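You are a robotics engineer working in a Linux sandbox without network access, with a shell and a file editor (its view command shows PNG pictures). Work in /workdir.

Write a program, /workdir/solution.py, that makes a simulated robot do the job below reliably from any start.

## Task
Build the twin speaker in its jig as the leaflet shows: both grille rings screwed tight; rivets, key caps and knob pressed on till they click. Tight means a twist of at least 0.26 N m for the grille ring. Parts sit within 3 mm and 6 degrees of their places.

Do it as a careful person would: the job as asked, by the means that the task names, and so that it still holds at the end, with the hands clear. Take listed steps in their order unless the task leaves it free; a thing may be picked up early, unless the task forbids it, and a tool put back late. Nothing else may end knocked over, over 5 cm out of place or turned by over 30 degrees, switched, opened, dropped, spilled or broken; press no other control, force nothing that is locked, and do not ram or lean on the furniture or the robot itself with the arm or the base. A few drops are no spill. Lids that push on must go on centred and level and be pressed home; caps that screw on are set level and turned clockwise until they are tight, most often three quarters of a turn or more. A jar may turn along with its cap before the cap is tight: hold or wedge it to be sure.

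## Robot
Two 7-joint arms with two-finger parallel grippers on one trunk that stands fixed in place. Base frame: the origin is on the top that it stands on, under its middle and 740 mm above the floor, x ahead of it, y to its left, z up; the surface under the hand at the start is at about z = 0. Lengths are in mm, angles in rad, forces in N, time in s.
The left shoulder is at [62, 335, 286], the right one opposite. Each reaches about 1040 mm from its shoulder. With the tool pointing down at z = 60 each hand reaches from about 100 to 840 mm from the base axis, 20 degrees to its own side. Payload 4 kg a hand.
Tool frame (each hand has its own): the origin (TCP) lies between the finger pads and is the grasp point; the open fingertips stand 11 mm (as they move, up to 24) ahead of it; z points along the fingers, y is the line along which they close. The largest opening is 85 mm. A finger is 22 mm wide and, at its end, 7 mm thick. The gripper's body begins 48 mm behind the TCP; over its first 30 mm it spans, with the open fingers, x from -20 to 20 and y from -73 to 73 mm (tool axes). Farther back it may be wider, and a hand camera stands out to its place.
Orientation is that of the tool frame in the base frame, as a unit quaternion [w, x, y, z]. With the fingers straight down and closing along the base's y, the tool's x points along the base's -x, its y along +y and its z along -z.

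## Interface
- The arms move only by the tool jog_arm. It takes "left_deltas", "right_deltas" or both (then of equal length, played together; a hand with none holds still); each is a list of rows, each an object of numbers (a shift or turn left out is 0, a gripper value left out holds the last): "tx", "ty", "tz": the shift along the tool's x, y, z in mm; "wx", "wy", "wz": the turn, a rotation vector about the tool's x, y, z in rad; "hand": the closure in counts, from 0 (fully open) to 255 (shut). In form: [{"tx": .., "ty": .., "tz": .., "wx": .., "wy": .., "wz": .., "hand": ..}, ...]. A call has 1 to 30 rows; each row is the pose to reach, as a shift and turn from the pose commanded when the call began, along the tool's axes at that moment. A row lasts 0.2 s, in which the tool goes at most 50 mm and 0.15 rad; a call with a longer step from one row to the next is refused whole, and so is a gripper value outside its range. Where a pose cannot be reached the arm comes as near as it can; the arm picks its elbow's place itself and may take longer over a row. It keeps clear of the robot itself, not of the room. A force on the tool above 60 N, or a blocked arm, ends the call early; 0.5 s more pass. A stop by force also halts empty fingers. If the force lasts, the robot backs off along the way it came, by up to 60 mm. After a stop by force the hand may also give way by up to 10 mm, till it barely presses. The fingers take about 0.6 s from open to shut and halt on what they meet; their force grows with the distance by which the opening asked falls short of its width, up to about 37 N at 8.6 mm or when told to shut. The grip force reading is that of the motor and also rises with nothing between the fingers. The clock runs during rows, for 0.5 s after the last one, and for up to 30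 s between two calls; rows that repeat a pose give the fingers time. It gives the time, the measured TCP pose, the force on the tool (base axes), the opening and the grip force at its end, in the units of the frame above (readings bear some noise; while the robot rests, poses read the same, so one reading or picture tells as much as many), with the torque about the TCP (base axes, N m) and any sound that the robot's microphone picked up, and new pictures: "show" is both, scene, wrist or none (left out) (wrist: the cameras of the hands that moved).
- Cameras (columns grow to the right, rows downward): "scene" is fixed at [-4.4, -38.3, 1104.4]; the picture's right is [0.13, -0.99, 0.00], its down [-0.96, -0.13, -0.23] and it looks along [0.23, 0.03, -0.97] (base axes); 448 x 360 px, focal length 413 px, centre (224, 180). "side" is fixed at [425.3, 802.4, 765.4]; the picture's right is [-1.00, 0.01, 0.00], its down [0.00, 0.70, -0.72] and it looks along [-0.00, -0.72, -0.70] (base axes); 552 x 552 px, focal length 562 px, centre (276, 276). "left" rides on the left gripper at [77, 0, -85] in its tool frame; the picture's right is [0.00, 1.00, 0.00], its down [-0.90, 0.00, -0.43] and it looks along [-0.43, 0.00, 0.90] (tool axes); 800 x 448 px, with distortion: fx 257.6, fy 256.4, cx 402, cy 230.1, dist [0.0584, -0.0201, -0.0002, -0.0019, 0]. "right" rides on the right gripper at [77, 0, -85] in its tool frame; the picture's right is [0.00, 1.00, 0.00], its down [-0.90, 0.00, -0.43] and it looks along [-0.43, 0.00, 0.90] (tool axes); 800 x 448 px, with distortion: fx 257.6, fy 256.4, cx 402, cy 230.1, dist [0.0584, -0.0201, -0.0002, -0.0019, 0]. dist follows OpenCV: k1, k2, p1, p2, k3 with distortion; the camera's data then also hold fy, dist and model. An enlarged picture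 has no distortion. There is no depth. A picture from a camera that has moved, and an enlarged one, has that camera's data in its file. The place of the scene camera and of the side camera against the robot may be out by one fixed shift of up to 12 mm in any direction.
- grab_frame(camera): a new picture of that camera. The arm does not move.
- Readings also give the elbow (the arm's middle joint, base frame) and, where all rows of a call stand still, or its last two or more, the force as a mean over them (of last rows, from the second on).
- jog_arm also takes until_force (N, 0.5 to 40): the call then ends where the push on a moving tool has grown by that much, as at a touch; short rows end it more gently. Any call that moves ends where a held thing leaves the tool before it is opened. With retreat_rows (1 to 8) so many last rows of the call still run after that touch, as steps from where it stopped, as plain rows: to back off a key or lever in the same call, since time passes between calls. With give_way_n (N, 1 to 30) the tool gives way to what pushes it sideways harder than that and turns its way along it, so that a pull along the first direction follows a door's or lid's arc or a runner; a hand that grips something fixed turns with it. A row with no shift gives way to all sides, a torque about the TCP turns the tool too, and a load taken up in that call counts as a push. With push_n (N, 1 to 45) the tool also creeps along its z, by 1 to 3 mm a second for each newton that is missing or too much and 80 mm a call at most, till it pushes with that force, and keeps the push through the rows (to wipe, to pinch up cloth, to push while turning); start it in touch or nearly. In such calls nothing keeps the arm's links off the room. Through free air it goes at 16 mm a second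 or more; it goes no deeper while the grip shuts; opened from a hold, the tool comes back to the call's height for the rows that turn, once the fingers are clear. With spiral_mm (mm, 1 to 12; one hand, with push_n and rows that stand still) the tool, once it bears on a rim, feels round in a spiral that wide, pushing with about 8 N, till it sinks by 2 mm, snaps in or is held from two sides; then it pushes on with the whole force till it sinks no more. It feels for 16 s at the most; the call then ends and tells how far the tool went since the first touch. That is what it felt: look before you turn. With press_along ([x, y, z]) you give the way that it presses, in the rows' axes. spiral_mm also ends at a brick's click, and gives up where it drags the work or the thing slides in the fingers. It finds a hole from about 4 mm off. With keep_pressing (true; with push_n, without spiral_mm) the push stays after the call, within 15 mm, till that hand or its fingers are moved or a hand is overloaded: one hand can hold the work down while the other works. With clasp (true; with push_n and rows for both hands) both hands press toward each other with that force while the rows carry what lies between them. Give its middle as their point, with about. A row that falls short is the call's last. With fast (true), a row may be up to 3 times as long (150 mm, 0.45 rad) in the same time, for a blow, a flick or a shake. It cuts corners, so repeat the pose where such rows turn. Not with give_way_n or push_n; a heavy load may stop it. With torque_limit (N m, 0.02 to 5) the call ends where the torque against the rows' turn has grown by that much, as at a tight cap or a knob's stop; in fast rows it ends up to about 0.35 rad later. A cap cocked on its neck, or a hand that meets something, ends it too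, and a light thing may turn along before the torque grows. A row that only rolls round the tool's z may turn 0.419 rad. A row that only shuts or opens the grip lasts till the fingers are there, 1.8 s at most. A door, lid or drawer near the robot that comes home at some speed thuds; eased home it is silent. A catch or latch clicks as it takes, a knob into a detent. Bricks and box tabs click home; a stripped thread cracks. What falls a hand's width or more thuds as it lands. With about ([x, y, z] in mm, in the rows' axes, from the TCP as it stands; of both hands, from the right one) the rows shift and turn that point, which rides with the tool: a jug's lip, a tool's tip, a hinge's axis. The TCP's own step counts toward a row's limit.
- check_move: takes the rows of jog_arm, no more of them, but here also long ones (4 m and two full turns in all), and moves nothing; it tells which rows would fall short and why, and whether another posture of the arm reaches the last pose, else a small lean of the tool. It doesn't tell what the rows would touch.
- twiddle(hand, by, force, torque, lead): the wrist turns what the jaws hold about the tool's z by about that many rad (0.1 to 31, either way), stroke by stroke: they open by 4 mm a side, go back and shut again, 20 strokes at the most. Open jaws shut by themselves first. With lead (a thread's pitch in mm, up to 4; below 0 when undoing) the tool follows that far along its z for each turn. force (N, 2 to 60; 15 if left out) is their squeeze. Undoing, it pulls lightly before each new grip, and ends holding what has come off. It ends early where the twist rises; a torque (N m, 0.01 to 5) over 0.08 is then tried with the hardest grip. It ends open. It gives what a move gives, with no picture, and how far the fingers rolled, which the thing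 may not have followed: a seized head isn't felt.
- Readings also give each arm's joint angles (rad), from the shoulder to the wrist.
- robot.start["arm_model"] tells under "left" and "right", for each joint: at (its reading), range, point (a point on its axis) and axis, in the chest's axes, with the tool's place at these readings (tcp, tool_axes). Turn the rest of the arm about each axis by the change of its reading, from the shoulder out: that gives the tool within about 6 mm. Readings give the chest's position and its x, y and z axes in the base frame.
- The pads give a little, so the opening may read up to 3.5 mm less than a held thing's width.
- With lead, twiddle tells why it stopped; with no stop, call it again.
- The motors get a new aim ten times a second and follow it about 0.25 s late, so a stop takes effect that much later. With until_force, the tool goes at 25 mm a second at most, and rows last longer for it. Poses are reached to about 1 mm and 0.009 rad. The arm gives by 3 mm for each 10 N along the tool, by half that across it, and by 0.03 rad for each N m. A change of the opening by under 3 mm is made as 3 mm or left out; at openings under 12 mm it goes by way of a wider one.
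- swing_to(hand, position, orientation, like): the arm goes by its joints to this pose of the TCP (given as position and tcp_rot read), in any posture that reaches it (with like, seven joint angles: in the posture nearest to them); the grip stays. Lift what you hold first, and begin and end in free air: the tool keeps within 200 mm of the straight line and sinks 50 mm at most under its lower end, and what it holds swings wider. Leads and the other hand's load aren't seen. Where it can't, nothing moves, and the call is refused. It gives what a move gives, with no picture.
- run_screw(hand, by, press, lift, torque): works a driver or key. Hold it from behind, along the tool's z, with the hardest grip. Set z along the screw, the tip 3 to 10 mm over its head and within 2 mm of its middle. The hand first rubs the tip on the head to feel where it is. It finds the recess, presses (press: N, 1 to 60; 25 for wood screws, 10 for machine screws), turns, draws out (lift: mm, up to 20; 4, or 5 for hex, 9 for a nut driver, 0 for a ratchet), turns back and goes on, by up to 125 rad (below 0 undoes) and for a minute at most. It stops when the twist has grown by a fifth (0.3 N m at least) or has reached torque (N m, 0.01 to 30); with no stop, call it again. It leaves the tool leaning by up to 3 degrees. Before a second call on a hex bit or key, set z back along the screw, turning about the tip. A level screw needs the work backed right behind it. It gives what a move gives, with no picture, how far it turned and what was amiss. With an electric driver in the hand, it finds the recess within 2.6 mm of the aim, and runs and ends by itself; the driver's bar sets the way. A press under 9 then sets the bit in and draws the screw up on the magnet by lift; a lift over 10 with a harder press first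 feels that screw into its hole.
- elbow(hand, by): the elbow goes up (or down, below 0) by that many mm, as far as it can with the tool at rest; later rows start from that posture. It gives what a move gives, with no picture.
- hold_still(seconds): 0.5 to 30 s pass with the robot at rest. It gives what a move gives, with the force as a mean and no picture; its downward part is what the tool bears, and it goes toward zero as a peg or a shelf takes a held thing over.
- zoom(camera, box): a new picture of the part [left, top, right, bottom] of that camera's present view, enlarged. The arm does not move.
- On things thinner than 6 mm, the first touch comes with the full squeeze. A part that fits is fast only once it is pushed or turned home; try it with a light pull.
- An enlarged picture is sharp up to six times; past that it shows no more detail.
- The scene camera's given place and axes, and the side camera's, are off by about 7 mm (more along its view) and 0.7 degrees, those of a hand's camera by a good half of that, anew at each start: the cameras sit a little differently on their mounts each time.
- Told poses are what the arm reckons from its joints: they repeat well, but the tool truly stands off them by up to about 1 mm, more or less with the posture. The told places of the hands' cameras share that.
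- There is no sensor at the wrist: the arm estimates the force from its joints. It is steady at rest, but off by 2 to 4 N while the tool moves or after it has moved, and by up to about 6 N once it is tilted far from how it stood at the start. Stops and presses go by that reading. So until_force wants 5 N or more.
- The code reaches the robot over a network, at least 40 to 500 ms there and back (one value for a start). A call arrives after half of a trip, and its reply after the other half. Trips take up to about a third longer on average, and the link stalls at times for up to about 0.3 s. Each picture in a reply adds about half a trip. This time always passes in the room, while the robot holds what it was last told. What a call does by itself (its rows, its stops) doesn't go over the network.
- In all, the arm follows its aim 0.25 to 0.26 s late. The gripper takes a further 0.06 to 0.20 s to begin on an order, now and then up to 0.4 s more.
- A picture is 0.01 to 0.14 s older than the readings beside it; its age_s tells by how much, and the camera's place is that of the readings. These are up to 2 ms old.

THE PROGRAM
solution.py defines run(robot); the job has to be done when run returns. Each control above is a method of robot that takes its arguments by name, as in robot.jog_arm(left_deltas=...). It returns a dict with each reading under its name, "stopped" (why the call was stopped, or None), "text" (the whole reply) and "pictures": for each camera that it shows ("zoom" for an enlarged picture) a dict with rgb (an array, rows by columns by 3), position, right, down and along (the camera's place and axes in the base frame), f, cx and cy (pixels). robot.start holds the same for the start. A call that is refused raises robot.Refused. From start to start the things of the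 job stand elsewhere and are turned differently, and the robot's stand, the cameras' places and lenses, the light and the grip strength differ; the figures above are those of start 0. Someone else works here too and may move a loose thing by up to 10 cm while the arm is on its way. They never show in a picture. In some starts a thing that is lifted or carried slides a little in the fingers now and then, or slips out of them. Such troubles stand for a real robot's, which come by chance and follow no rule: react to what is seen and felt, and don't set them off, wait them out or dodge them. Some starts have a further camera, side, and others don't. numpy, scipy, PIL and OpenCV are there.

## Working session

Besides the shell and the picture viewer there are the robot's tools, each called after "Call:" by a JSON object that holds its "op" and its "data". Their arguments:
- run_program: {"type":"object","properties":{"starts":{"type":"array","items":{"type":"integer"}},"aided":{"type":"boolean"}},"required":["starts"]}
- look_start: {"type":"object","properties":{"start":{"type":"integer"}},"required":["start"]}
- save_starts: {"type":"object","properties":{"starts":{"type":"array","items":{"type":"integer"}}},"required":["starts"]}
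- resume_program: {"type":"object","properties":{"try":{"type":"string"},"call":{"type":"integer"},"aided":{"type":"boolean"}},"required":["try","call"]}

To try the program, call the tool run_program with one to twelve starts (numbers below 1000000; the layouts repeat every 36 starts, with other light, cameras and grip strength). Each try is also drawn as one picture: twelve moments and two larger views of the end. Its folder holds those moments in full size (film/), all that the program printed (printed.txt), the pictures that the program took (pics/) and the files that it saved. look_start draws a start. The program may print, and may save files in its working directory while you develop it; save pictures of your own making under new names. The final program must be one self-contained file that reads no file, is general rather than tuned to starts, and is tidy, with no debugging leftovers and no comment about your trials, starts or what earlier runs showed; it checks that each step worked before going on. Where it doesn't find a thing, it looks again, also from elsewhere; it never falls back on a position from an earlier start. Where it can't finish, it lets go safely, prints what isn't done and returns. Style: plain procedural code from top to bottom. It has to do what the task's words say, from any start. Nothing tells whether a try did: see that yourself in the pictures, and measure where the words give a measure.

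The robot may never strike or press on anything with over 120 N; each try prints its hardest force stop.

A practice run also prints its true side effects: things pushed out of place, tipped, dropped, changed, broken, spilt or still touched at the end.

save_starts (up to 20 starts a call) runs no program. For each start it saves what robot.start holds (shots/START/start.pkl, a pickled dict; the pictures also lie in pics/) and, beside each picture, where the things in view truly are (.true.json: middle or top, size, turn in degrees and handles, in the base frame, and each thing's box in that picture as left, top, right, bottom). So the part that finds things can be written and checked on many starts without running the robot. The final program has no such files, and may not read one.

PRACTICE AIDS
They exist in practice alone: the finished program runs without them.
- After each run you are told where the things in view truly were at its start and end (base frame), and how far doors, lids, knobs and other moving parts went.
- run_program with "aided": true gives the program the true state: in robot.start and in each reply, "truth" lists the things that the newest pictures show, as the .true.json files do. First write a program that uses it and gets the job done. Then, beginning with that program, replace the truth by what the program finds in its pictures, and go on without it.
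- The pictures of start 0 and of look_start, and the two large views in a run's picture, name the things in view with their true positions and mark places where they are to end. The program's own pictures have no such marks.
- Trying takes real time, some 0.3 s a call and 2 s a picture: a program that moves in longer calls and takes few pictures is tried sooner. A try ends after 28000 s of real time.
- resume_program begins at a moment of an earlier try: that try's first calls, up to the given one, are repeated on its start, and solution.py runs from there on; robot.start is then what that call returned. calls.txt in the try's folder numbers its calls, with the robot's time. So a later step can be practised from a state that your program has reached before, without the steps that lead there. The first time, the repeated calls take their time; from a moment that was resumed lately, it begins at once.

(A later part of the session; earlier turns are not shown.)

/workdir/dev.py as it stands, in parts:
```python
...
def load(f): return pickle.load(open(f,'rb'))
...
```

```bash
cd /workdir && cat lib0.py dev.py ba3.py && cat ba5.py && cat ba.py
```

```text
import numpy as np, pickle, time
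from scipy.spatial.transform import Rotation as Rot
from PIL import Image
DOWN=np.diag([-1.,1.,-1.])
def Rz(a): return Rot.from_rotvec([0,0,a]).as_matrix()
def Ry(a): return Rot.from_rotvec([0,a,0]).as_matrix()
def Rx(a): return Rot.from_rotvec([a,0,0]).as_matrix()
S={}
def note(r):
    S['r']=r
    return r
def pose(h):
    r=S['r']; q=r[h+'_tcp_rot']
    return np.array(r[h+'_position'],float),Rot.from_quat([q[1],q[2],q[3],q[0]]).as_matrix()
def goto(robot,h,p,R,hand=None,step=45.,astep=0.14,**kw):
    for _ in range(4):
        p0,R0=pose(h)
        d=R0.T@(np.array(p,float)-p0); w=Rot.from_matrix(R0.T@R).as_rotvec()
        n=int(max(1,np.ceil(np.linalg.norm(d)/step),np.ceil(np.linalg.norm(w)/astep)))
        rows=[]
        for i in range(1,min(n,30)+1):
            s=i/n
            row=dict(zip(['tx','ty','tz','wx','wy','wz'],map(float,np.r_[d*s,w*s])))
            if hand is not None: row['hand']=hand
            rows.append(row)
        r=note(robot.jog_arm(**{h+'_deltas':rows},**kw))
        if n<=30: break
    return r
def save(name,pic):
    Image.fromarray(np.asarray(pic['rgb']).astype(np.uint8)).save(name+'.png')
    pickle.dump(pic,open(name+'.pkl','wb'))
def project(pic,P):
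    d=np.asarray(P,float)-pic['position']
    x,y,z=d@pic['right'],d@pic['down'],d@pic['along']
    x,y=x/z,y/z
    if 'dist' in pic:
        k1,k2,p1,p2,k3=pic['dist']; r2=x*x+y*y
        g=1+k1*r2+k2*r2*r2+k3*r2**3
        x,y=x*g+2*p1*x*y+p2*(r2+2*x*x),y*g+p1*(r2+2*y*y)+2*p2*x*y
    return np.stack([pic['cx']+pic['f']*x,pic['cy']+pic.get('fy',pic['f'])*y],-1)
def campic(h):
    p,R=pose(h)
    return dict(position=p+R@[77,0,-85],right=R@[0,1,0],down=R@[-.9026,0,-.4305],along=R@[-.4305,0,.9026],f=257.6,fy=256.4,cx=402,cy=230.1,dist=[0.0584,-0.0201,-0.0002,-0.0019,0])
def zoomat(robot,h,P,k,name=None):
    u,v=project(campic(h),P)
    w,hh=400/k,224/k
    u=min(max(u,w),800-w); v=min(max(v,hh),448-hh)
    r=robot.zoom(camera=h,box=[float(u-w),float(v-hh),float(u+w),float(v+hh)])
    if name: save(name,r['pictures']['zoom'])
    return r['pictures']['zoom']
YAW={'left':0.,'right':0.}
def go(robot,h,p,yaw,tilt=0.,hand=None,**kw):
    p=np.array(p,float)
    y0=YAW[h]
    n=int(np.ceil(abs(yaw-y0)/2.5))
    p0,R0=pose(h)
    for i in range(1,max(n,1)+1):
        s=i/max(n,1)
        r=goto(robot,h,p0+(p-p0)*s,Rz(y0+(yaw-y0)*s)@Ry(tilt)@DOWN,hand=hand,**kw)
    YAW[h]=yaw
    pp,RR=pose(h)
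    print(h,'err',np.round(pp-p,2),np.round(Rot.from_matrix(RR@(Rz(yaw)@Ry(tilt)@DOWN).T).as_rotvec(),4),r[h+'_joint angles'],r['stopped'],r[h+'_contact_force'])
    return r
def view(robot,h,T,yaw,tilt,dist,k,name,hand=None):
    R=Rz(yaw)@Ry(tilt)@DOWN
    p=np.array(T,float)-R@(np.array([77,0,-85.])+dist*np.array([-.33,0,.944]))
    r=go(robot,h,p,yaw,tilt,hand)
    for j,kk in enumerate(k):
        u,v=project(campic(h),T); w,hh=400/kk,224/kk
        u=min(max(u,w),800-w); v=min(max(v,hh),448-hh)
        r=robot.zoom(camera=h,box=[float(u-w),float(v-hh),float(u+w),float(v+hh)])
        pic=r['pictures']['zoom']; pic['tool']=pose(h); pic['width']=S['r'][h+'_width']; pic['hand']=h; pic['q']=S['r'][h+'_joint angles']
        save(f'{name}_{j}',pic)
def snap(robot,h,P,k,name,cam=None):
    if cam is None:
        u,v=project(campic(h),P); W,Hh=800,448
    else:
        pc=robot.start['pictures'][cam]; u,v=project(pc,P); Hh,W=pc['rgb'].shape[:2]
    w,hh=W/2/k,Hh/2/k
    u=min(max(u,w),W-w); v=min(max(v,hh),Hh-hh)
    pic=robot.zoom(camera=cam or h,box=[float(u-w),float(v-hh),float(u+w),float(v+hh)])['pictures']['zoom']
    pic['tool']=pose(h); pic['width']=S['r'][h+'_width']; pic['hand']=h; pic['r']={k:v for k,v in S['r'].items() if k!='pictures'}
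    save(name,pic)
import pickle,glob,sys,time
exec(open('src/a_core.py').read())
np.set_printoptions(precision=2,suppress=True,linewidth=170)
MOUNT=pose_of(np.array([[0,1,0],[-.9026,0,-.4305],[-.4305,0,.9026]]).T,(77,0,-85))
MOUNT[:3,:3]=Rotation.from_matrix(MOUNT[:3,:3]).as_matrix()
def load(f): return pickle.load(open(f,'rb'))
def mkview(p,delta=np.zeros(6)):
    C=Rotation.from_matrix(np.stack([p['right'],p['down'],p['along']],1)).as_matrix()
    told=pose_of(C,p['position'])
    return dict(rgb=p['rgb'],told=told,pose=nudged(told,delta),f=p['f'],fy=p.get('fy',p['f']),cx=p['cx'],cy=p['cy'],dist=p.get('dist'),covers=[],raw=p)
def draw(view,items,gain=1.0):
    im=np.clip(view['rgb']*float(gain),0,255).astype(np.uint8).copy()
    for shape,pose in items:
        P,N,_=edge_points(shape,pose,view,900)
        if len(P)==0: continue
        uv=project(view,apply(pose,P)); gap,cl=nearest_edges(view,uv,N,2)
        for (u,v),g,c in zip(uv,gap,cl):
            im[int(round(v)),int(round(u))]=(0,255,0) if abs(g)<2 and c>.15 else (255,0,0)
    return im
def montage(ims,cols=2,out='v/a.png',scale=1):
    h=max(i.shape[0] for i in ims); w=max(i.shape[1] for i in ims)
    M=np.zeros((h*((len(ims)+cols-1)//cols),w*cols,3),np.uint8)
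    for k,i in enumerate(ims): M[(k//cols)*h:(k//cols)*h+i.shape[0],(k%cols)*w:(k%cols)*w+i.shape[1]]=i
    if scale!=1: M=cv2.resize(M,None,fx=scale,fy=scale,interpolation=cv2.INTER_AREA)
    cv2.imwrite(out,M[...,::-1])
def toolview(f,cal):
    p=load(f); v=mkview(p); v['told']=pose_of(p['tool'][1],p['tool'][0])@MOUNT; v['pose']=nudged(v['told'],cal[p['hand']]); return v
from ba import *
def tipz(w): return 11+np.sqrt(57.5**2-(w/2-5.7)**2)-44.1
def fingers(d,w):
    so=[];lo=[];li=[]
    tip=tipz(w)+d['dz']; hw=d['hw']; r=d['r']; rz=d['rz']
    a=np.linspace(0,np.pi/2,6)
    side=np.stack([hw-r+r*np.cos(a),tip-rz+rz*np.sin(a)],1)
    prof=np.vstack([[[hw,tip-d['len']]],side,(side*[-1,1])[::-1],[[-hw,tip-d['len']]]])+[d['dx'],0]
    for s in(1,-1):
        L=lambda t:np.stack([prof[:,0],np.full(len(prof),s*(w/2+t)+d['dy']),prof[:,1]],1)
        so.append(np.vstack([L(d['t0']),L(d['t2'])]))
        li+=[L(d['t1'])[:7],L(d['t2'])[:7],np.array([L(d['t1'])[0],L(d['t2'])[0]])]
    return shape_of(so,lo,li)
F=dict(dz=0,hw=11,r=5,rz=8,len=37.5,t0=0,t1=1.3,t2=6.6,dx=0,dy=0)
if __name__=='__main__':
  for h,c0 in(('left',[-2.31,-.57,3.64,-.0023,-.0087,-.0151]),('right',[-2.37,1.2,-1.59,.0133,.00155,-.0056])):
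    ims=[]
    for c in(0,100,200):
        v=mkview(load(f'runs/007_start0/f_{h}{c}.pkl')); w=v['raw']['width']; v['told']=MOUNT; v['pose']=nudged(MOUNT,np.array(c0))
        sh=fingers(F,w); p=search(sh,[np.eye(4)],v,4,.5); p,q=refine(sh,p,[v],[2,2,2,0,0,0]); print(h,c,p[:3,3],q)
        D,p,tw,tot=bundle(lambda d:fingers(d,w),F,[v],p,fixed=('dz','dx','dy','hw','t0'),cal={'left':np.array(c0),'right':np.array(c0)},sig=(1e-5,1e-7),posefree=(0,1,2),reaches=(6,4,3,3,2,2,2))
        show(D); print(p[:3,3],tot)
        ims.append(draw(v,[(fingers(D,w),p)],2))
    if h=='left': keep=ims[:2]
  montage(keep+ims[:2])
from ba import *
_,H,cal=load('ba4.pkl')
def panel(d):
    hx,hy,t=d['hx'],d['hy'],d['t']
    so=[block(hx,hy,0,t)]; lo=[rectangle(hx,hy,t),rectangle(d['wx'],d['wy'],t,d['wox'],d['woy'])]
    for s in(1,-1):
        so.append(lathe([(d['co'],t),(d['co'],d['cz'])],0,s*d['cy'])); lo+=[circle(d['co'],d['cz'],0,s*d['cy']),circle(d['ci'],d['cz'],0,s*d['cy'])]
        lo+=[circle(d['hr'],t,i*d['bx'],s*d['by'],24) for i in(1,-1)]
    return shape_of(so,lo)
def board(d):
    t,z=d['t'],d['z']
    so=[block(d['hx'],d['hy'],0,t),rounded_block(d['mx'],d['my'],t-2,z,d['mr'])+[d['mo'],0,0]]
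    lo=[rectangle(d['hx'],d['hy'],t),circle(d['hr'],t,d['px'],d['py'],20),circle(d['hr'],t,d['qx'],d['qy'],20)]
    for j in(-1,0,1):
        lo.append(circle(d['dr'],z+.1,d['kx'],j*d['ky'],24)); so.append(lathe([(d['sr'],z),(d['sr'],d['sz']-1.2),(d['sr']-1,d['sz'])],d['kx'],j*d['ky'],16))
    so.append(lathe([(d['nr'],z),(d['nr'],d['nz']-1.5),(d['nr']-1.3,d['nz'])],d['nx'],0,16)); lo.append(circle(d['nr']-1.3,d['nz'],d['nx'],0,16))
    return shape_of(so,lo)
rb=lambda d:shape_of([rounded_block(d['hx'],d['hy'],0,d['z'],d['r'])])
ring=lambda d:shape_of([lathe([(d['r'],0),(d['r'],d['z1']),(d['r2'],d['z'])])],[circle(d['r'],d['z1']),circle(d['r3'],d['z'])])
rivet=lambda d:shape_of([lathe([(d['r']-1,0),(d['r'],1),(d['r'],d['z1'])]),lathe([(d['p'],d['z1']),(d['p'],d['z']-1.5),(d['p']-1.3,d['z'])])],[circle(d['r'],d['z1'])])
driver=lambda d:shape_of([lathe([(d['m'],0),(d['m'],d['z0'])]),lathe([(d['c0'],d['z0']),(d['c1'],d['z1'])]),lathe([(d['r'],d['z1']),(d['r'],d['z'])])],[circle(d['r'],d['z'])])
cyl=lambda d:shape_of([lathe([(d['r'],0),(d['r'],d['z']-d['e']),(d['r']-.3*d['e'],d['z']-.3*d['e']),(d['r']-d['e'],d['z'])])],[circle(d['r']-.3*d['e'],d['z']-.3*d['e'])])
strip=lambda d:shape_of([block(d['hx'],d['hy'],0,d['z'])],[rectangle(d['hx'],d['hy'],d['z'])]+[circle(d['r'],d['z'],0,j*d['p'],20) for j in(-1.5,-.5,.5,1.5)])
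J=[('panel',panel,dict(hx=45.5,hy=110.5,t=3,wx=28.5,wy=27.5,wox=0,woy=0,co=24,ci=20.5,cz=13,cy=68,hr=4,bx=36,by=101),(546,370,32-90),'panel*',()),
('board',board,dict(hx=37,hy=37,t=2,z=20,mx=26.5,my=26,mr=2,mo=0,hr=2.8,px=30,py=31,qx=-12,qy=-31,dr=5,kx=-15,ky=18,sr=2,sz=26,nr=3,nz=29,nx=12),(450,133,-14+90),'board*',('mr',)),
('batt',rb,dict(hx=34,hy=19,z=19,r=6),(297,313,-171+90),'batt*',()),('pad',rb,dict(hx=23,hy=20,z=16,r=3),(294,420,-179+90),'pad*',()),
('ring',ring,dict(r=29,z1=17,r2=26,r3=24,z=20),(406,-303,0),'ring*',('r2',)),('rivet',rivet,dict(r=7,z1=11,p=3,z=23),(390,-213,0),'rivet*',()),
('driver',driver,dict(m=15,z0=11,c0=13,c1=19,z1=26,r=24,z=33),(500,-112,0),'driver*_1',()),('knob',cyl,dict(r=11,z=17,e=1.5),(290,-345,0),'knob*',('e',)),('cap',cyl,dict(r=6.5,z=12,e=1.5),(244,-188,0),'cap*',('e',)),
('strip',strip,dict(hx=17,hy=70,z=14,r=3.5,p=36),(452,-95,0),'driver*_0',())]
ims=[]
for n,b,d,(x,y,a),g,fx in J:
    vs=[toolview(f,cal) for f in sorted(glob.glob(f'runs/006_start0/{g}.pkl'))]
    p=search(b(d),[flat_pose(x,y,0,np.radians(a))],vs[0 if n!='knob' else 2],30 if n in('knob','strip') else 4,1)
    d,p,tw,tot=bundle(b,d,vs,p,cal=cal,fixed=fx,sig=(.25,.0007),posefree=(0,1,5),reaches=(12,10,8,6,6,4,4,3,2,2,2))
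    print(n,p[:3,3],np.degrees(yaw_of(p)).round(1),np.array(tot)); show(d)
    im=draw(vs[1 if n!='panel' else 0],[(b(d),p)],1.5); ims.append(im[24:424,200:600] if n not in('panel','strip') else cv2.resize(im,(400,224)))
montage(ims,4)
from dev import *
def housing(d):
    so=[];lo=[];li=[]
    hx,hy,top,w,fl=d['hx'],d['hy'],d['top'],d['wall'],d['floor']
    walls=[block(w/2,hy,6,top,s*(hx-w/2),0) for s in(1,-1)]+[block(hx,w/2,6,top,0,s*(hy-w/2)) for s in(1,-1)]
    so+=walls
    for i in(1,-1):
        for j in(1,-1):
            so.append(lathe([(d['br'],fl),(d['br'],d['bz'])],i*d['bx'],j*d['by'],32))
            lo+=[circle(d['br'],d['bz'],i*d['bx'],j*d['by']),circle(d['hr'],d['bz'],i*d['bx'],j*d['by'],24)]
    for x,y in [(d['px'],d['py']),(d['px'],-d['py']),(-d['px'],d['py']),(-d['px'],-d['py']),(d['qx'],-d['py'])]:
        so.append(lathe([(d['pr'],fl),(d['pr'],d['pz'])],x,y,24)); lo.append(circle(d['pr'],d['pz'],x,y,24))
    for x,y in [(d['px'],d['py']),(d['qx'],-d['py'])]:
        so.append(lathe([(d['nr'],d['pz']),(d['nr'],d['nz']-1.5),(d['nr']-1,d['nz'])],x,y,16))
    t=d['rt']
    for s in(1,-1):
        for y in (d['r1'],d['r2'],d['r3']): so.append(block(d['rl'],t,fl,d['rz'],0,s*y))
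        so.append(block(t,d['rl'],fl,d['rz'],s*d['r4'],0))
        for j in(1,-1): so.append(block(t,d['rl'],fl,d['rz'],s*d['r5'],j*(d['r1']+d['r2'])/2))
    lo.append(rectangle(hx-w,hy-w,fl))
    return shape_of(so,lo)
D=dict(hx=51,hy=118,top=53,wall=4,floor=10,br=9,bz=48,bx=37,by=104,hr=3.5,px=31,py=32,qx=-12.5,pr=4,pz=35,nr=2.3,nz=42,rt=1.3,rl=12,rz=14,r1=93.5,r2=47,r3=22,r4=37.5,r5=26.3)
def bundle(build,D,views,pose0,fixed=(),cal=None,free_cal=False,sig=(.4,.001),reaches=(6,4,3,2,2,2),posefree=(0,1,5)):
    keys=[k for k in D if k not in fixed]; D=dict(D); nk=len(keys); nv=len(views)
    tw=np.zeros((nv,6)); pose=pose0.copy(); hands=['left','right']
    for reach in reaches:
        sh=build(D); dV=[]
        for k in keys:
            dV.append((build(dict(D,**{k:D[k]+.01}))['points']-sh['points'])*100)
        n=nk+6+12+6*nv; A=np.zeros((n,n)); b=np.zeros(n); tot=[]
        for i,v in enumerate(views):
            h=v['raw']['hand']; hi=hands.index(h)
            def cam(c,t): return nudged(nudged(v['told']@inverse(MOUNT),t)@MOUNT,c)
            v['pose']=cam(cal[h],tw[i])
            P,N,(e,s)=edge_points(sh,pose,v,2500); uv=project(v,apply(pose,P)); g,c=nearest_edges(v,uv,N,reach)
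            J=np.zeros((len(P),n)); f=lambda u:((u-uv)*N).sum(1)*1e3
            for k in range(nk): J[:,k]=f(project(v,apply(pose,P+1e-3*(dV[k][e[:,0]]*(1-s)+dV[k][e[:,1]]*s))))
            for k in range(6):
                E=np.eye(6)[k]*1e-3
                J[:,nk+k]=f(project(v,apply(nudged(pose,E),P)))
                J[:,nk+6+6*hi+k]=f(project(dict(v,pose=cam(cal[h]+E,tw[i])),apply(pose,P)))
                J[:,nk+18+6*i+k]=f(project(dict(v,pose=cam(cal[h],tw[i]+E)),apply(pose,P)))
            w=.2*c/(1+(g/(.4*reach))**2)**2
            A+=J.T@(J*w[:,None]); b+=J.T@(g*w); tot.append(np.mean((abs(g)<2)&(c>.15)))
        pri=np.r_[np.full(nk,1.),[10*(k in posefree)+1e-5 if k<3 else .1*(k in posefree)+1e-7 for k in range(6)],np.tile([3,3,3,.007,.007,.007] if free_cal else [1e-6]*6,2),np.tile([sig[0]]*3+[sig[1]]*3,nv)]
        cur=np.r_[np.zeros(nk+6),np.r_[cal['left'],cal['right']]*free_cal,tw.ravel()]
        x=np.linalg.solve(A+np.diag(1/pri**2),b-cur/pri**2)
        for k,dx in zip(keys,x): D[k]+=dx
        pose=nudged(pose,x[nk:nk+6]); tw+=x[nk+18:].reshape(-1,6)
        for hi,h in enumerate(hands): cal[h]=cal[h]+x[nk+6+6*hi:nk+12+6*hi]
    return D,pose,tw,tot
def show(D): print(', '.join(f'{k}={v:.2f}' for k,v in D.items()))
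if __name__=='__main__':
    sh=housing(D); H=flat_pose(310.6,-9.9,0,np.radians(-.52))
    cal={}; views=[]
    for h in('left','right'):
        vs=[mkview(load(f)) for f in sorted(glob.glob(f'runs/006_start0/h_{h}*.pkl'))]; seen=[]
        for v in vs:
            t=time.time(); p=search(sh,[H],v,12,1.5); p,q=refine(sh,p,[v],[5,5,5,.01,.01,.01]); seen.append(inverse(v['told'])@p)
        K=block(40,100,20,50)
        r=least_squares(lambda x:np.concatenate([(apply(nudged(v['told'],x[:6])@s,K)-apply(nudged(H,x[6:]),K)).ravel() for v,s in zip(vs,seen)]),np.zeros(12),loss='soft_l1')
        print(h,r.x[:3],r.x[3:6]*1e3,r.x[6:9],r.x[9:]*1e3,r.fun.std(),q,time.time()-t); cal[h]=r.x[:6]; views+=vs
    D,H,tw,tot=bundle(housing,D,views,H,cal=cal,free_cal=True,posefree=(0,1,5))
    show(D); print(H[:3,3],np.degrees(yaw_of(H)),np.array(tot)); 
    for h in cal: print(h,cal[h][:3],cal[h][3:]*1e3)
    for v,t in zip(views,tw): 
        T=v['told']@inverse(MOUNT); print(T[:3,:3]@t[:3],T[:3,:3]@t[3:]*1e3,v['raw']['tool'][0]-T[:3,3])
    pickle.dump((D,H,cal),open('ba0.pkl','wb'))
    montage([draw(views[i],[(housing(D),H)],1.3) for i in(1,4,7,16)])
```

View /workdir/start0/pics/000_side.png

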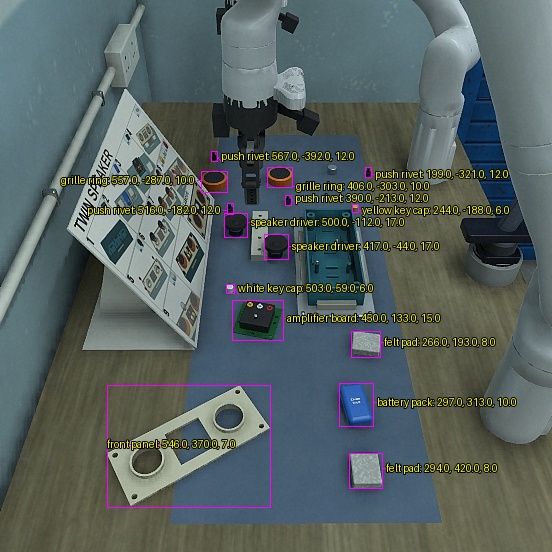

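```bash
cd /workdir && cat runs/009_start1/log.txt | cut -c1-200 | head -80; cat solution.py | tail -15; ls runs/006_start0 | head -80 | tr '\n' ' '
```

```text
{'tx': 0.2} [399.6, -200.3, 149.8] [0.0, 0.247, 0.969, 0.001] [7, 386, -461, 2004, 234, 801, 2040]
 [399.6, -200.3, 149.8] [0.0, 0.247, 0.969, 0.001] [7, 386, -461, 2004, 234, 801, 2040]
 [399.6, -200.3, 149.8] [0.0, 0.247, 0.969, 0.001] [7, 386, -461, 2004, 234, 801, 2040]
 [399.6, -200.3, 149.8] [0.0, 0.247, 0.969, 0.001] [7, 386, -461, 2004, 234, 801, 2040]
 [399.6, -200.3, 149.8] [0.0, 0.247, 0.969, 0.001] [7, 386, -461, 2004, 234, 801, 2040]
 [398.3, -199.4, 149.7] [0.0, 0.247, 0.969, 0.001] [10, 386, -461, 2005, 234, 799, 2037]
 [398.4, -199.5, 149.8] [0.0, 0.247, 0.969, 0.001] [10, 386, -461, 2005, 234, 799, 2037]
 [398.3, -199.4, 149.8] [0.0, 0.247, 0.969, 0.001] [10, 386, -461, 2005, 234, 799, 2037]
 [398.3, -199.5, 149.8] [0.0, 0.247, 0.969, 0.001] [10, 386, -461, 2005, 234, 799, 2037]
 [398.3, -199.5, 149.8] [0.0, 0.247, 0.969, 0.001] [10, 386, -461, 2005, 234, 799, 2037]
 [398.3, -199.4, 149.8] [0.0, 0.247, 0.969, 0.001] [10, 386, -461, 2005, 234, 799, 2037]
 [398.3, -199.5, 149.8] [0.0, 0.247, 0.969, 0.001] [10, 386, -461, 2005, 234, 799, 2037]
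 [397.2, -198.3, 149.6] [0.0, 0.247, 0.969, 0.001] [12, 384, -463, 2009, 234, 799, 2033]
 [397.8, -199.1, 150.3] [0.0, 0.247, 0.969, 0.001] [10, 382, -463, 2005, 232, 801, 2037]
{'tx': -0.2} [397.8, -199.1, 150.3] [0.0, 0.247, 0.969, 0.001] [10, 382, -463, 2005, 232, 801, 2037]
 [397.8, -199.1, 150.3] [0.0, 0.247, 0.969, 0.001] [10, 382, -463, 2005, 232, 801, 2037]
 [397.8, -199.1, 150.3] [0.0, 0.247, 0.969, 0.001] [10, 382, -463, 2005, 232, 801, 2037]
 [397.8, -199.1, 150.3] [0.0, 0.247, 0.969, 0.001] [10, 382, -463, 2005, 232, 801, 2037]
 [397.8, -199.1, 150.3] [0.0, 0.247, 0.969, 0.001] [10, 382, -463, 2005, 232, 801, 2037]
 [397.8, -199.1, 150.3] [0.0, 0.247, 0.969, 0.001] [10, 382, -463, 2005, 232, 801, 2037]
 [399.1, -199.9, 150.4] [0.0, 0.247, 0.969, 0.001] [7, 384, -463, 2004, 232, 803, 2040]
 [399.1, -199.8, 150.3] [0.0, 0.247, 0.969, 0.001] [7, 384, -463, 2004, 232, 803, 2040]
{'tz': 0.2} [399.1, -199.8, 150.4] [0.0, 0.247, 0.969, 0.001] [7, 384, -463, 2004, 232, 803, 2040]
 [398.9, -200.1, 149.4] [0.0, 0.247, 0.969, 0.001] [9, 386, -461, 2005, 234, 799, 2039]
 [399.0, -200.1, 149.5] [0.0, 0.247, 0.969, 0.001] [9, 386, -461, 2005, 234, 799, 2039]
 [399.0, -200.1, 149.4] [0.0, 0.247, 0.969, 0.001] [9, 386, -461, 2005, 234, 799, 2039]
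 [399.0, -200.1, 149.5] [0.0, 0.247, 0.969, 0.001] [9, 386, -461, 2005, 234, 799, 2039]
 [399.0, -200.1, 149.4] [0.0, 0.247, 0.969, 0.001] [9, 386, -461, 2005, 234, 799, 2039]
 [398.9, -199.8, 148.3] [0.0, 0.247, 0.969, 0.001] [9, 387, -461, 2007, 236, 796, 2037]
 [399.0, -199.8, 148.4] [0.0, 0.247, 0.969, 0.001] [9, 387, -461, 2007, 236, 796, 2037]
 [399.0, -199.8, 148.4] [0.0, 0.247, 0.969, 0.001] [9, 387, -461, 2007, 236, 796, 2037]
{'wz': 0.002} [399.0, -199.8, 148.4] [0.0, 0.247, 0.969, 0.001] [9, 387, -461, 2007, 236, 796, 2037]
 [399.0, -199.8, 148.4] [0.0, 0.247, 0.969, 0.001] [9, 387, -461, 2007, 236, 796, 2037]
 [399.0, -199.8, 148.4] [0.0, 0.251, 0.968, 0.001] [10, 387, -459, 2007, 234, 796, 2030]
 [399.0, -199.8, 148.4] [0.0, 0.251, 0.968, 0.001] [10, 387, -459, 2007, 236, 796, 2030]
 [399.0, -199.8, 148.4] [0.0, 0.251, 0.968, 0.001] [10, 387, -459, 2007, 236, 796, 2030]
 [399.0, -199.8, 148.4] [0.0, 0.251, 0.968, 0.001] [10, 387, -459, 2007, 236, 796, 2030]
 [399.0, -199.8, 148.3] [0.0, 0.255, 0.967, 0.001] [12, 387, -456, 2007, 234, 796, 2023]
 [399.0, -199.8, 148.4] [0.0, 0.255, 0.967, 0.001] [12, 387, -456, 2007, 234, 796, 2023]
 [399.0, -199.8, 148.4] [0.0, 0.255, 0.967, 0.001] [12, 387, -456, 2007, 234, 796, 2023]
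{'tx': 3.3} [396.0, -197.7, 148.1] [0.0, 0.255, 0.967, 0.001] [19, 384, -457, 2014, 234, 792, 2014]
 [393.7, -195.8, 148.2] [0.0, 0.255, 0.967, 0.001] [24, 380, -459, 2018, 234, 791, 2007]
 [390.2, -193.9, 148.1] [0.0, 0.255, 0.967, 0.001] [30, 377, -461, 2026, 232, 787, 1998]
[{'tx': 3.0}, {'tx': 0.3}] [390.0, -194.3, 148.3] [0.0, 0.256, 0.967, 0.001] [28, 377, -463, 2026, 232, 787, 2000]
 [390.0, -194.2, 148.2] [0.0, 0.256, 0.967, 0.001] [28, 377, -463, 2026, 232, 787, 1998]
 [389.4, -194.2, 148.3] [0.0, 0.256, 0.967, 0.001] [28, 375, -463, 2026, 232, 787, 1998]
 [389.3, -194.0, 148.6] [0.0, 0.256, 0.967, 0.001] [28, 375, -464, 2028, 232, 787, 1998]
{'tx': 0.25} [389.2, -194.0, 148.4] [0.0, 0.256, 0.967, 0.001] [28, 375, -463, 2028, 232, 787, 1998]
 [389.2, -194.0, 148.4] [0.0, 0.256, 0.967, 0.001] [28, 375, -463, 2028, 232, 787, 1998]
 [389.2, -194.0, 148.4] [0.0, 0.256, 0.967, 0.001] [28, 375, -463, 2028, 232, 787, 1998]
 [388.7, -193.6, 148.4] [0.0, 0.255, 0.967, 0.001] [30, 374, -464, 2030, 232, 785, 1995]
 [388.7, -193.7, 148.2] [0.0, 0.255, 0.967, 0.001] [30, 375, -464, 2030, 232, 785, 1997]
 [388.7, -193.7, 148.2] [0.0, 0.255, 0.967, 0.001] [30, 375, -464, 2030, 232, 785, 1997]
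    u=min(max(u,w),W-w); v=min(max(v,hh),Hh-hh)
    pic=robot.zoom(camera=cam or h,box=[float(u-w),float(v-hh),float(u+w),float(v+hh)])['pictures']['zoom']
    pic['tool']=pose(h); pic['width']=S['r'][h+'_width']; pic['hand']=h; pic['r']={k:v for k,v in S['r'].items() if k!='pictures'}
    save(name,pic)
def run(robot):
    note(robot.start)
    f=open('log.txt','w')
    goto(robot,'right',[400,-200,150],Rz(-.5)@DOWN)
    def step(row,n,**kw):
        for i in range(n):
            r=note(robot.jog_arm(right_deltas=row if isinstance(row,list) else [row],**kw)); print(row if i==0 else '',r['right_position'],r['right_tcp_rot'],[int(round(1000*a)) for a in r['right_joint angles']],file=f)
    step({'tx':.2},14); step({'tx':-.2},8); step({'tz':.2},9); step({'wz':.002},9)
    step({'tx':3.3},3); step([{'tx':3.},{'tx':.3}],4)
    step({'tx':.25},6,until_force=10)
    f.close()
batt0_0.pkl batt0_0.png batt1_0.pkl batt1_0.png batt2_0.pkl batt2_0.png board0_0.pkl board0_0.png board1_0.pkl board1_0.png board2_0.pkl board2_0.png board3_0.pkl board3_0.png calls.txt cap0_0.pkl cap0_0.png cap1_0.pkl cap1_0.png cap2_0.pkl cap2_0.png driver0_0.pkl driver0_0.png driver0_1.pkl driver0_1.png driver1_0.pkl driver1_0.png driver1_1.pkl driver1_1.png driver2_0.pkl driver2_0.png driver2_1.pkl driver2_1.png film film.png h_left0_0.pkl h_left0_0.png h_left0_1.pkl h_left0_1.png h_left10_0.pkl h_left10_0.png h_left1_0.pkl h_left1_0.png h_left2_0.pkl h_left2_0.png h_left3_0.pkl h_left3_0.png h_left4_0.pkl h_left4_0.png h_left5_0.pkl h_left5_0.png h_left6_0.pkl h_left6_0.png h_left7_0.pkl h_left7_0.png h_left8_0.pkl h_left8_0.png h_left9_0.pkl h_left9_0.png h_right0_0.pkl h_right0_0.png h_right0_1.pkl h_right0_1.png h_right10_0.pkl h_right10_0.png h_right1_0.pkl h_right1_0.png h_right2_0.pkl h_right2_0.png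 h_right3_0.pkl h_right3_0.png h_right4_0.pkl h_right4_0.png h_right5_0.pkl h_right5_0.png h_right6_0.pkl h_right6_0.png h_right7_0.pkl h_right7_0.png h_right8_0.pkl 
```

```bash
cd /workdir && cat stats.py mont.py; ls shots/3 shots/3/pics; python3 mont.py v/a.png 3 0.62 0 $(for i in 2 5 8 11 14 17 20 23 26 29 32 35; do ls shots/$i/pics/*left.png; done)
```

```text
import json,glob,pickle,collections,numpy as np
D=collections.defaultdict(list)
for i in range(36):
    seen={}
    for f in glob.glob(f'shots/{i}/pics/*.true.json'):
        for t in json.load(open(f))['things']:
            seen[(t['name'],tuple(t['centre']))]=t
    for t in seen.values(): D[t['name']].append((i,t))
    d=pickle.load(open(f'shots/{i}/start.pkl','rb'))
    print(i,len(seen),list(d['pictures']),d['left_position'],d['right_position'],d['left_tcp_rot'],d['chest position'],d['pictures']['scene']['position'],d['pictures']['scene']['f'],d['pictures']['scene']['rgb'].shape,d['pictures']['left']['f'],d['pictures']['left']['rgb'].shape)
for n,l in D.items():
    c=np.array([t['centre'] for i,t in l])
    print(n,len(l),c.min(0),c.max(0),set(tuple(t['size']) for i,t in l),collections.Counter(t['tilt'] for i,t in l))
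    print('   yaw',sorted(int(t['yaw']) for i,t in l))
    print('   keys',set(k for i,t in l for k in t))
import sys
from PIL import Image
# mont.py out cols scale rot files...
out,cols,scale,rot=sys.argv[1],int(sys.argv[2]),float(sys.argv[3]),int(sys.argv[4])
ims=[Image.open(f).convert('RGB').rotate(rot,expand=True) for f in sys.argv[5:]]
ims=[i.resize((int(i.width*scale),int(i.height*scale)),Image.LANCZOS) for i in ims]
w=max(i.width for i in ims);h=max(i.height for i in ims)
M=Image.new('RGB',(w*cols,h*((len(ims)+cols-1)//cols)))
for k,i in enumerate(ims): M.paste(i,((k%cols)*w,(k//cols)*h))
M.save(out)
shots/3:
pics
start.pkl

shots/3/pics:
000_left.json
000_left.png
000_left.true.json
000_right.json
000_right.png
000_right.true.json
000_scene.json
000_scene.png
000_scene.true.json
000_side.json
000_side.png
000_side.true.json
```

View /workdir/v/a.png

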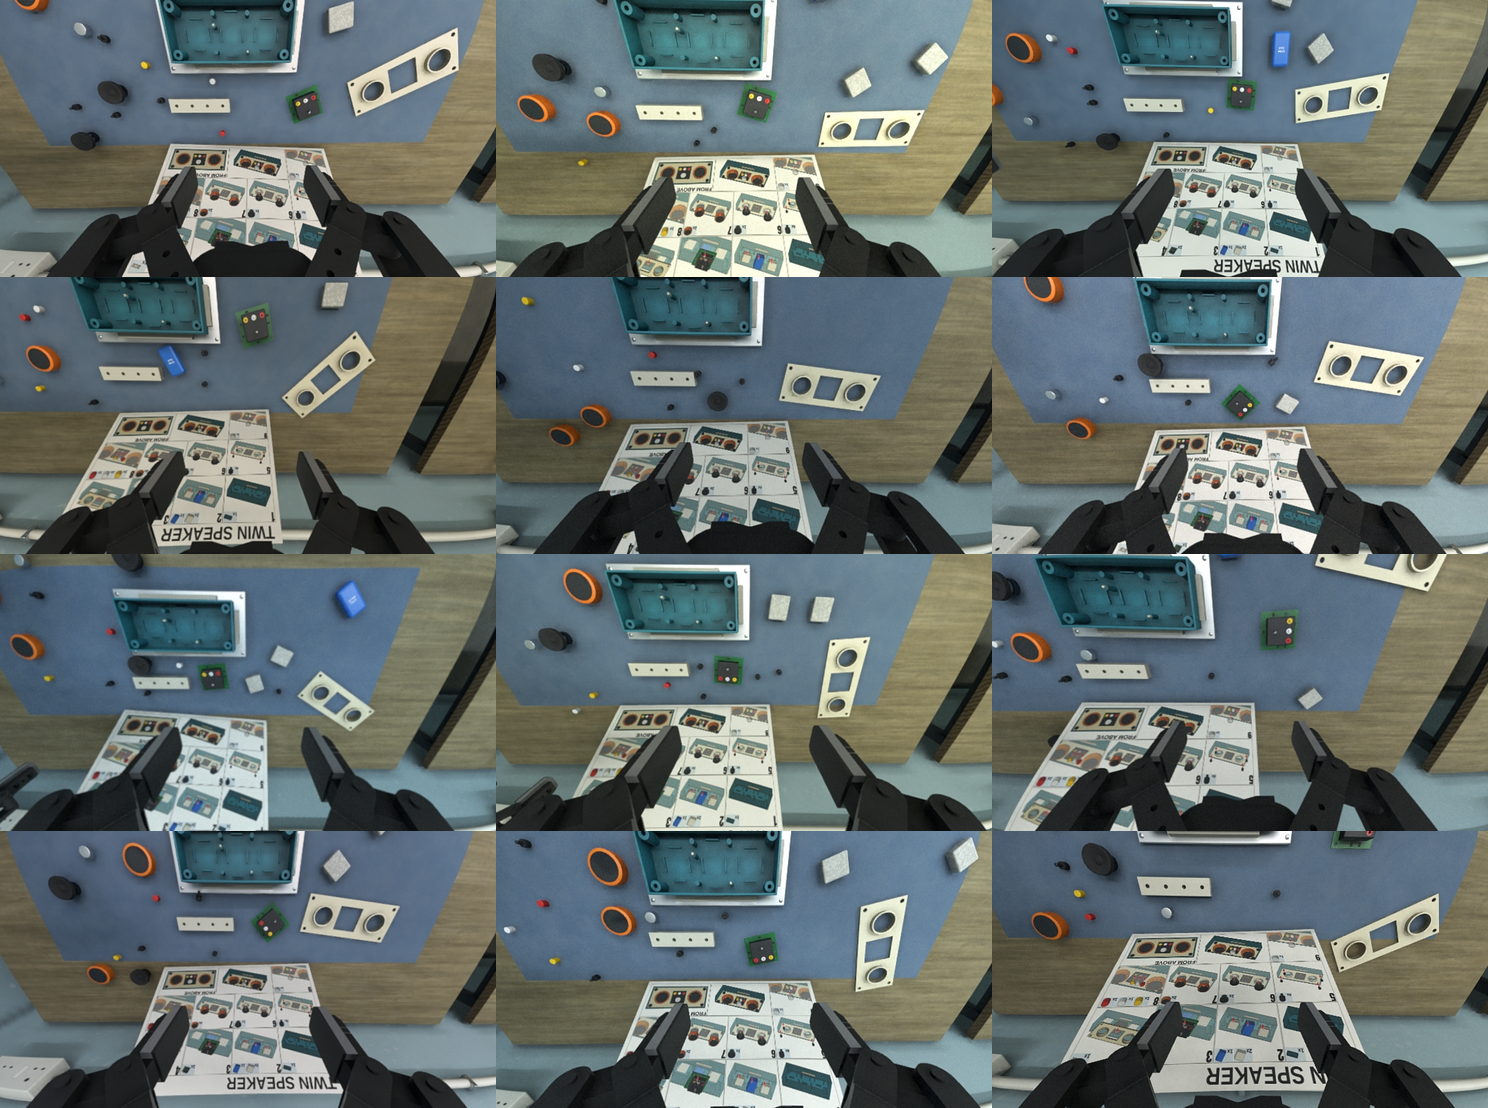

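```bash
cd /workdir && python3 mont.py v/a.png 4 0.8 0 $(for i in 1 3 4 6 7 9 10 12; do ls shots/$i/pics/*scene.png; done); ls runs/004* runs/005* runs/007* runs/008* | tr '\n' ' ' | cut -c1-2500; python3 -c "
import pickle
d=pickle.load(open('shots/3/start.pkl','rb'));print({k:v for k,v in d.items() if k not in('pictures','text')}); print({k:v for k,v in d['pictures']['left'].items() if k!='rgb'})"
```

```text
runs/004_start0: calls.txt film film.png leaf.pkl leaf.png leafz.pkl leafz.png leafz2.pkl leafz2.png pics printed.txt scenez.pkl scenez.png solution.py  runs/005_start0: L0.pkl L0.png L1.pkl L1.png L2.pkl L2.png L3.pkl L3.png L4.pkl L4.png L5.pkl L5.png batt.pkl batt.png board1.pkl board1.png board2.pkl board2.png box0.pkl box0.png box1.pkl box1.png box2.pkl box2.png box3.pkl box3.png box4.pkl box4.png calls.txt cap.pkl cap.png driver.pkl driver.png film film.png pad.pkl pad.png panel1.pkl panel1.png panel2.pkl panel2.png pics printed.txt r0.pkl r0.png ring.pkl ring.png rivet.pkl rivet.png rivet2.pkl rivet2.png solution.py strip.pkl strip.png  runs/007_start0: calls.txt f_left0.pkl f_left0.png f_left100.pkl f_left100.png f_left200.pkl f_left200.png f_left255.pkl f_left255.png f_right0.pkl f_right0.png f_right100.pkl f_right100.png f_right200.pkl f_right200.png f_right255.pkl f_right255.png film film.png ho_l.pkl ho_l.png ho_r.pkl ho_r.png ho_s.pkl ho_s.png ho_s2.pkl ho_s2.png o0.pkl o0.png o100.pkl o100.png o150.pkl o150.png o220.pkl o220.png pics printed.txt solution.py  runs/008_start0: calls.txt film film.png pics printed.txt solution.py 
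{'stopped': None, 'clock': 0.0, 'left_position': [433.4, 154.5, 283.7], 'left_tcp_rot': [0.001, 0.0, 1.0, 0.0], 'left_contact_force': [0.0, 0.0, 0.0], 'left_torque': [0.0, 0.0, 0.0], 'left_width': 85.2, 'left_finger_force': 0.1, 'left_joint angles': [-0.106, 0.365, -0.757, 1.595, 0.26, 1.283, 2.449], 'left_elbow': [205.0, 351.8, 680.0], 'right_position': [489.4, -236.8, 317.2], 'right_tcp_rot': [0.001, 0.001, 1.0, 0.0], 'right_contact_force': [0.0, 0.0, 0.0], 'right_torque': [0.0, 0.0, 0.0], 'right_width': 85.2, 'right_finger_force': 0.0, 'right_joint angles': [-0.476, 0.552, -1.169, 1.421, 0.506, 1.494, 2.468], 'right_elbow': [247.1, -437.0, 647.0], 'chest position': [-0.0, 0.0, 285.7], 'chest axes': [[1.0, -0.0002, 0.0], [0.0002, 1.0, 0.0], [0.0, 0.0, 1.0]], 'arm_model': {'left': {'at': [-0.10577, 0.36495, -0.75817, 1.59541, 0.25953, 1.28352, 2.4487], 'range': [[-3.05433, 3.05433], [-2.19911, 2.19911], [-3.05433, 3.05433], [0.03491, 2.53073], [-3.05433, 3.05433], [-2.04204, 2.04204], [-3.05433, 3.05433]], 'point': [[60.0, 330.0, -128.3], [59.4, 335.3, 0.0], [133.4, 349.6, 196.6], [204.5, 352.5, 394.7], [354.7, 219.7, 337.4], [432.8, 154.6, 307.6], [433.0, 154.5, 140.1]], 'axis': [[0.0, 0.0, -1.0], [-0.1055, 0.9944, 0.0], [0.3548, 0.0376, 0.9342], [0.5621, 0.7898, -0.2454], [0.7381, -0.6129, -0.282], [0.6391, 0.7692, 0.0009], [0.0017, -0.0002, -1.0]], 'slides': [False, False, False, False, False, False, False], 'tcp': [433.2, 154.4, -1.9], 'tool_axes': [[-1.0, 0.0004, -0.0017], [0.0004, 1.0, -0.0002], [0.0017, -0.0002, -1.0]]}, 'right': {'at': [-0.47613, 0.55205, -1.16867, 1.42087, 0.50562, 1.49383, 2.46737], 'range': [[-3.05433, 3.05433], [-2.19911, 2.19911], [-3.05433, 3.05433], [0.03491, 2.53073], [-3.05433, 3.05433], [-2.04204, 2.04204], [-3.05433, 3.05433]], 'point':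 [[60.0, -330.0, -128.3], [57.5, -334.8, 0.0], [152.7, -391.0, 179.2], [247.4, -437.1, 361.4], [406.6, -303.0, 348.7], [489.1, -237.0, 340.6], [489.2, -236.8, 173.2]], 'axis': [[0.0, 0.0, 1.0], [0.4584, 0.8887, 0.0], [-0.466, 0.2404, -0.8515], [-0.5169, 0.7071, 0.4825], [-0.7796, -0.6217, 0.0758], [-0.6235, 0.7818, -0.0005], [-0.0012, -0.0003, 1.0]], 'slides': [False, False, False, False, False, False, False], 'tcp': [489.4, -236.8, 31.1], 'tool_axes': [[-1.0, 0.001, -0.0012], [0.001, 1.0, 0.0003], [0.0012, 0.0003, -1.0]]}}}
{'position': array([356.4, 153.5, 368.3]), 'right': array([6.e-04, 1.e+00, 2.e-04]), 'down': array([ 9.015e-01, -7.000e-04,  4.328e-01]), 'along': array([ 0.4328, -0.    , -0.9015]), 'f': 257.6, 'cx': 402.0, 'cy': 230.1, 'fy': 256.4, 'dist': array([ 0.0584, -0.0201, -0.0002, -0.0019,  0.    ]), 'model': 'radial', 'age_s': 0.022}
```

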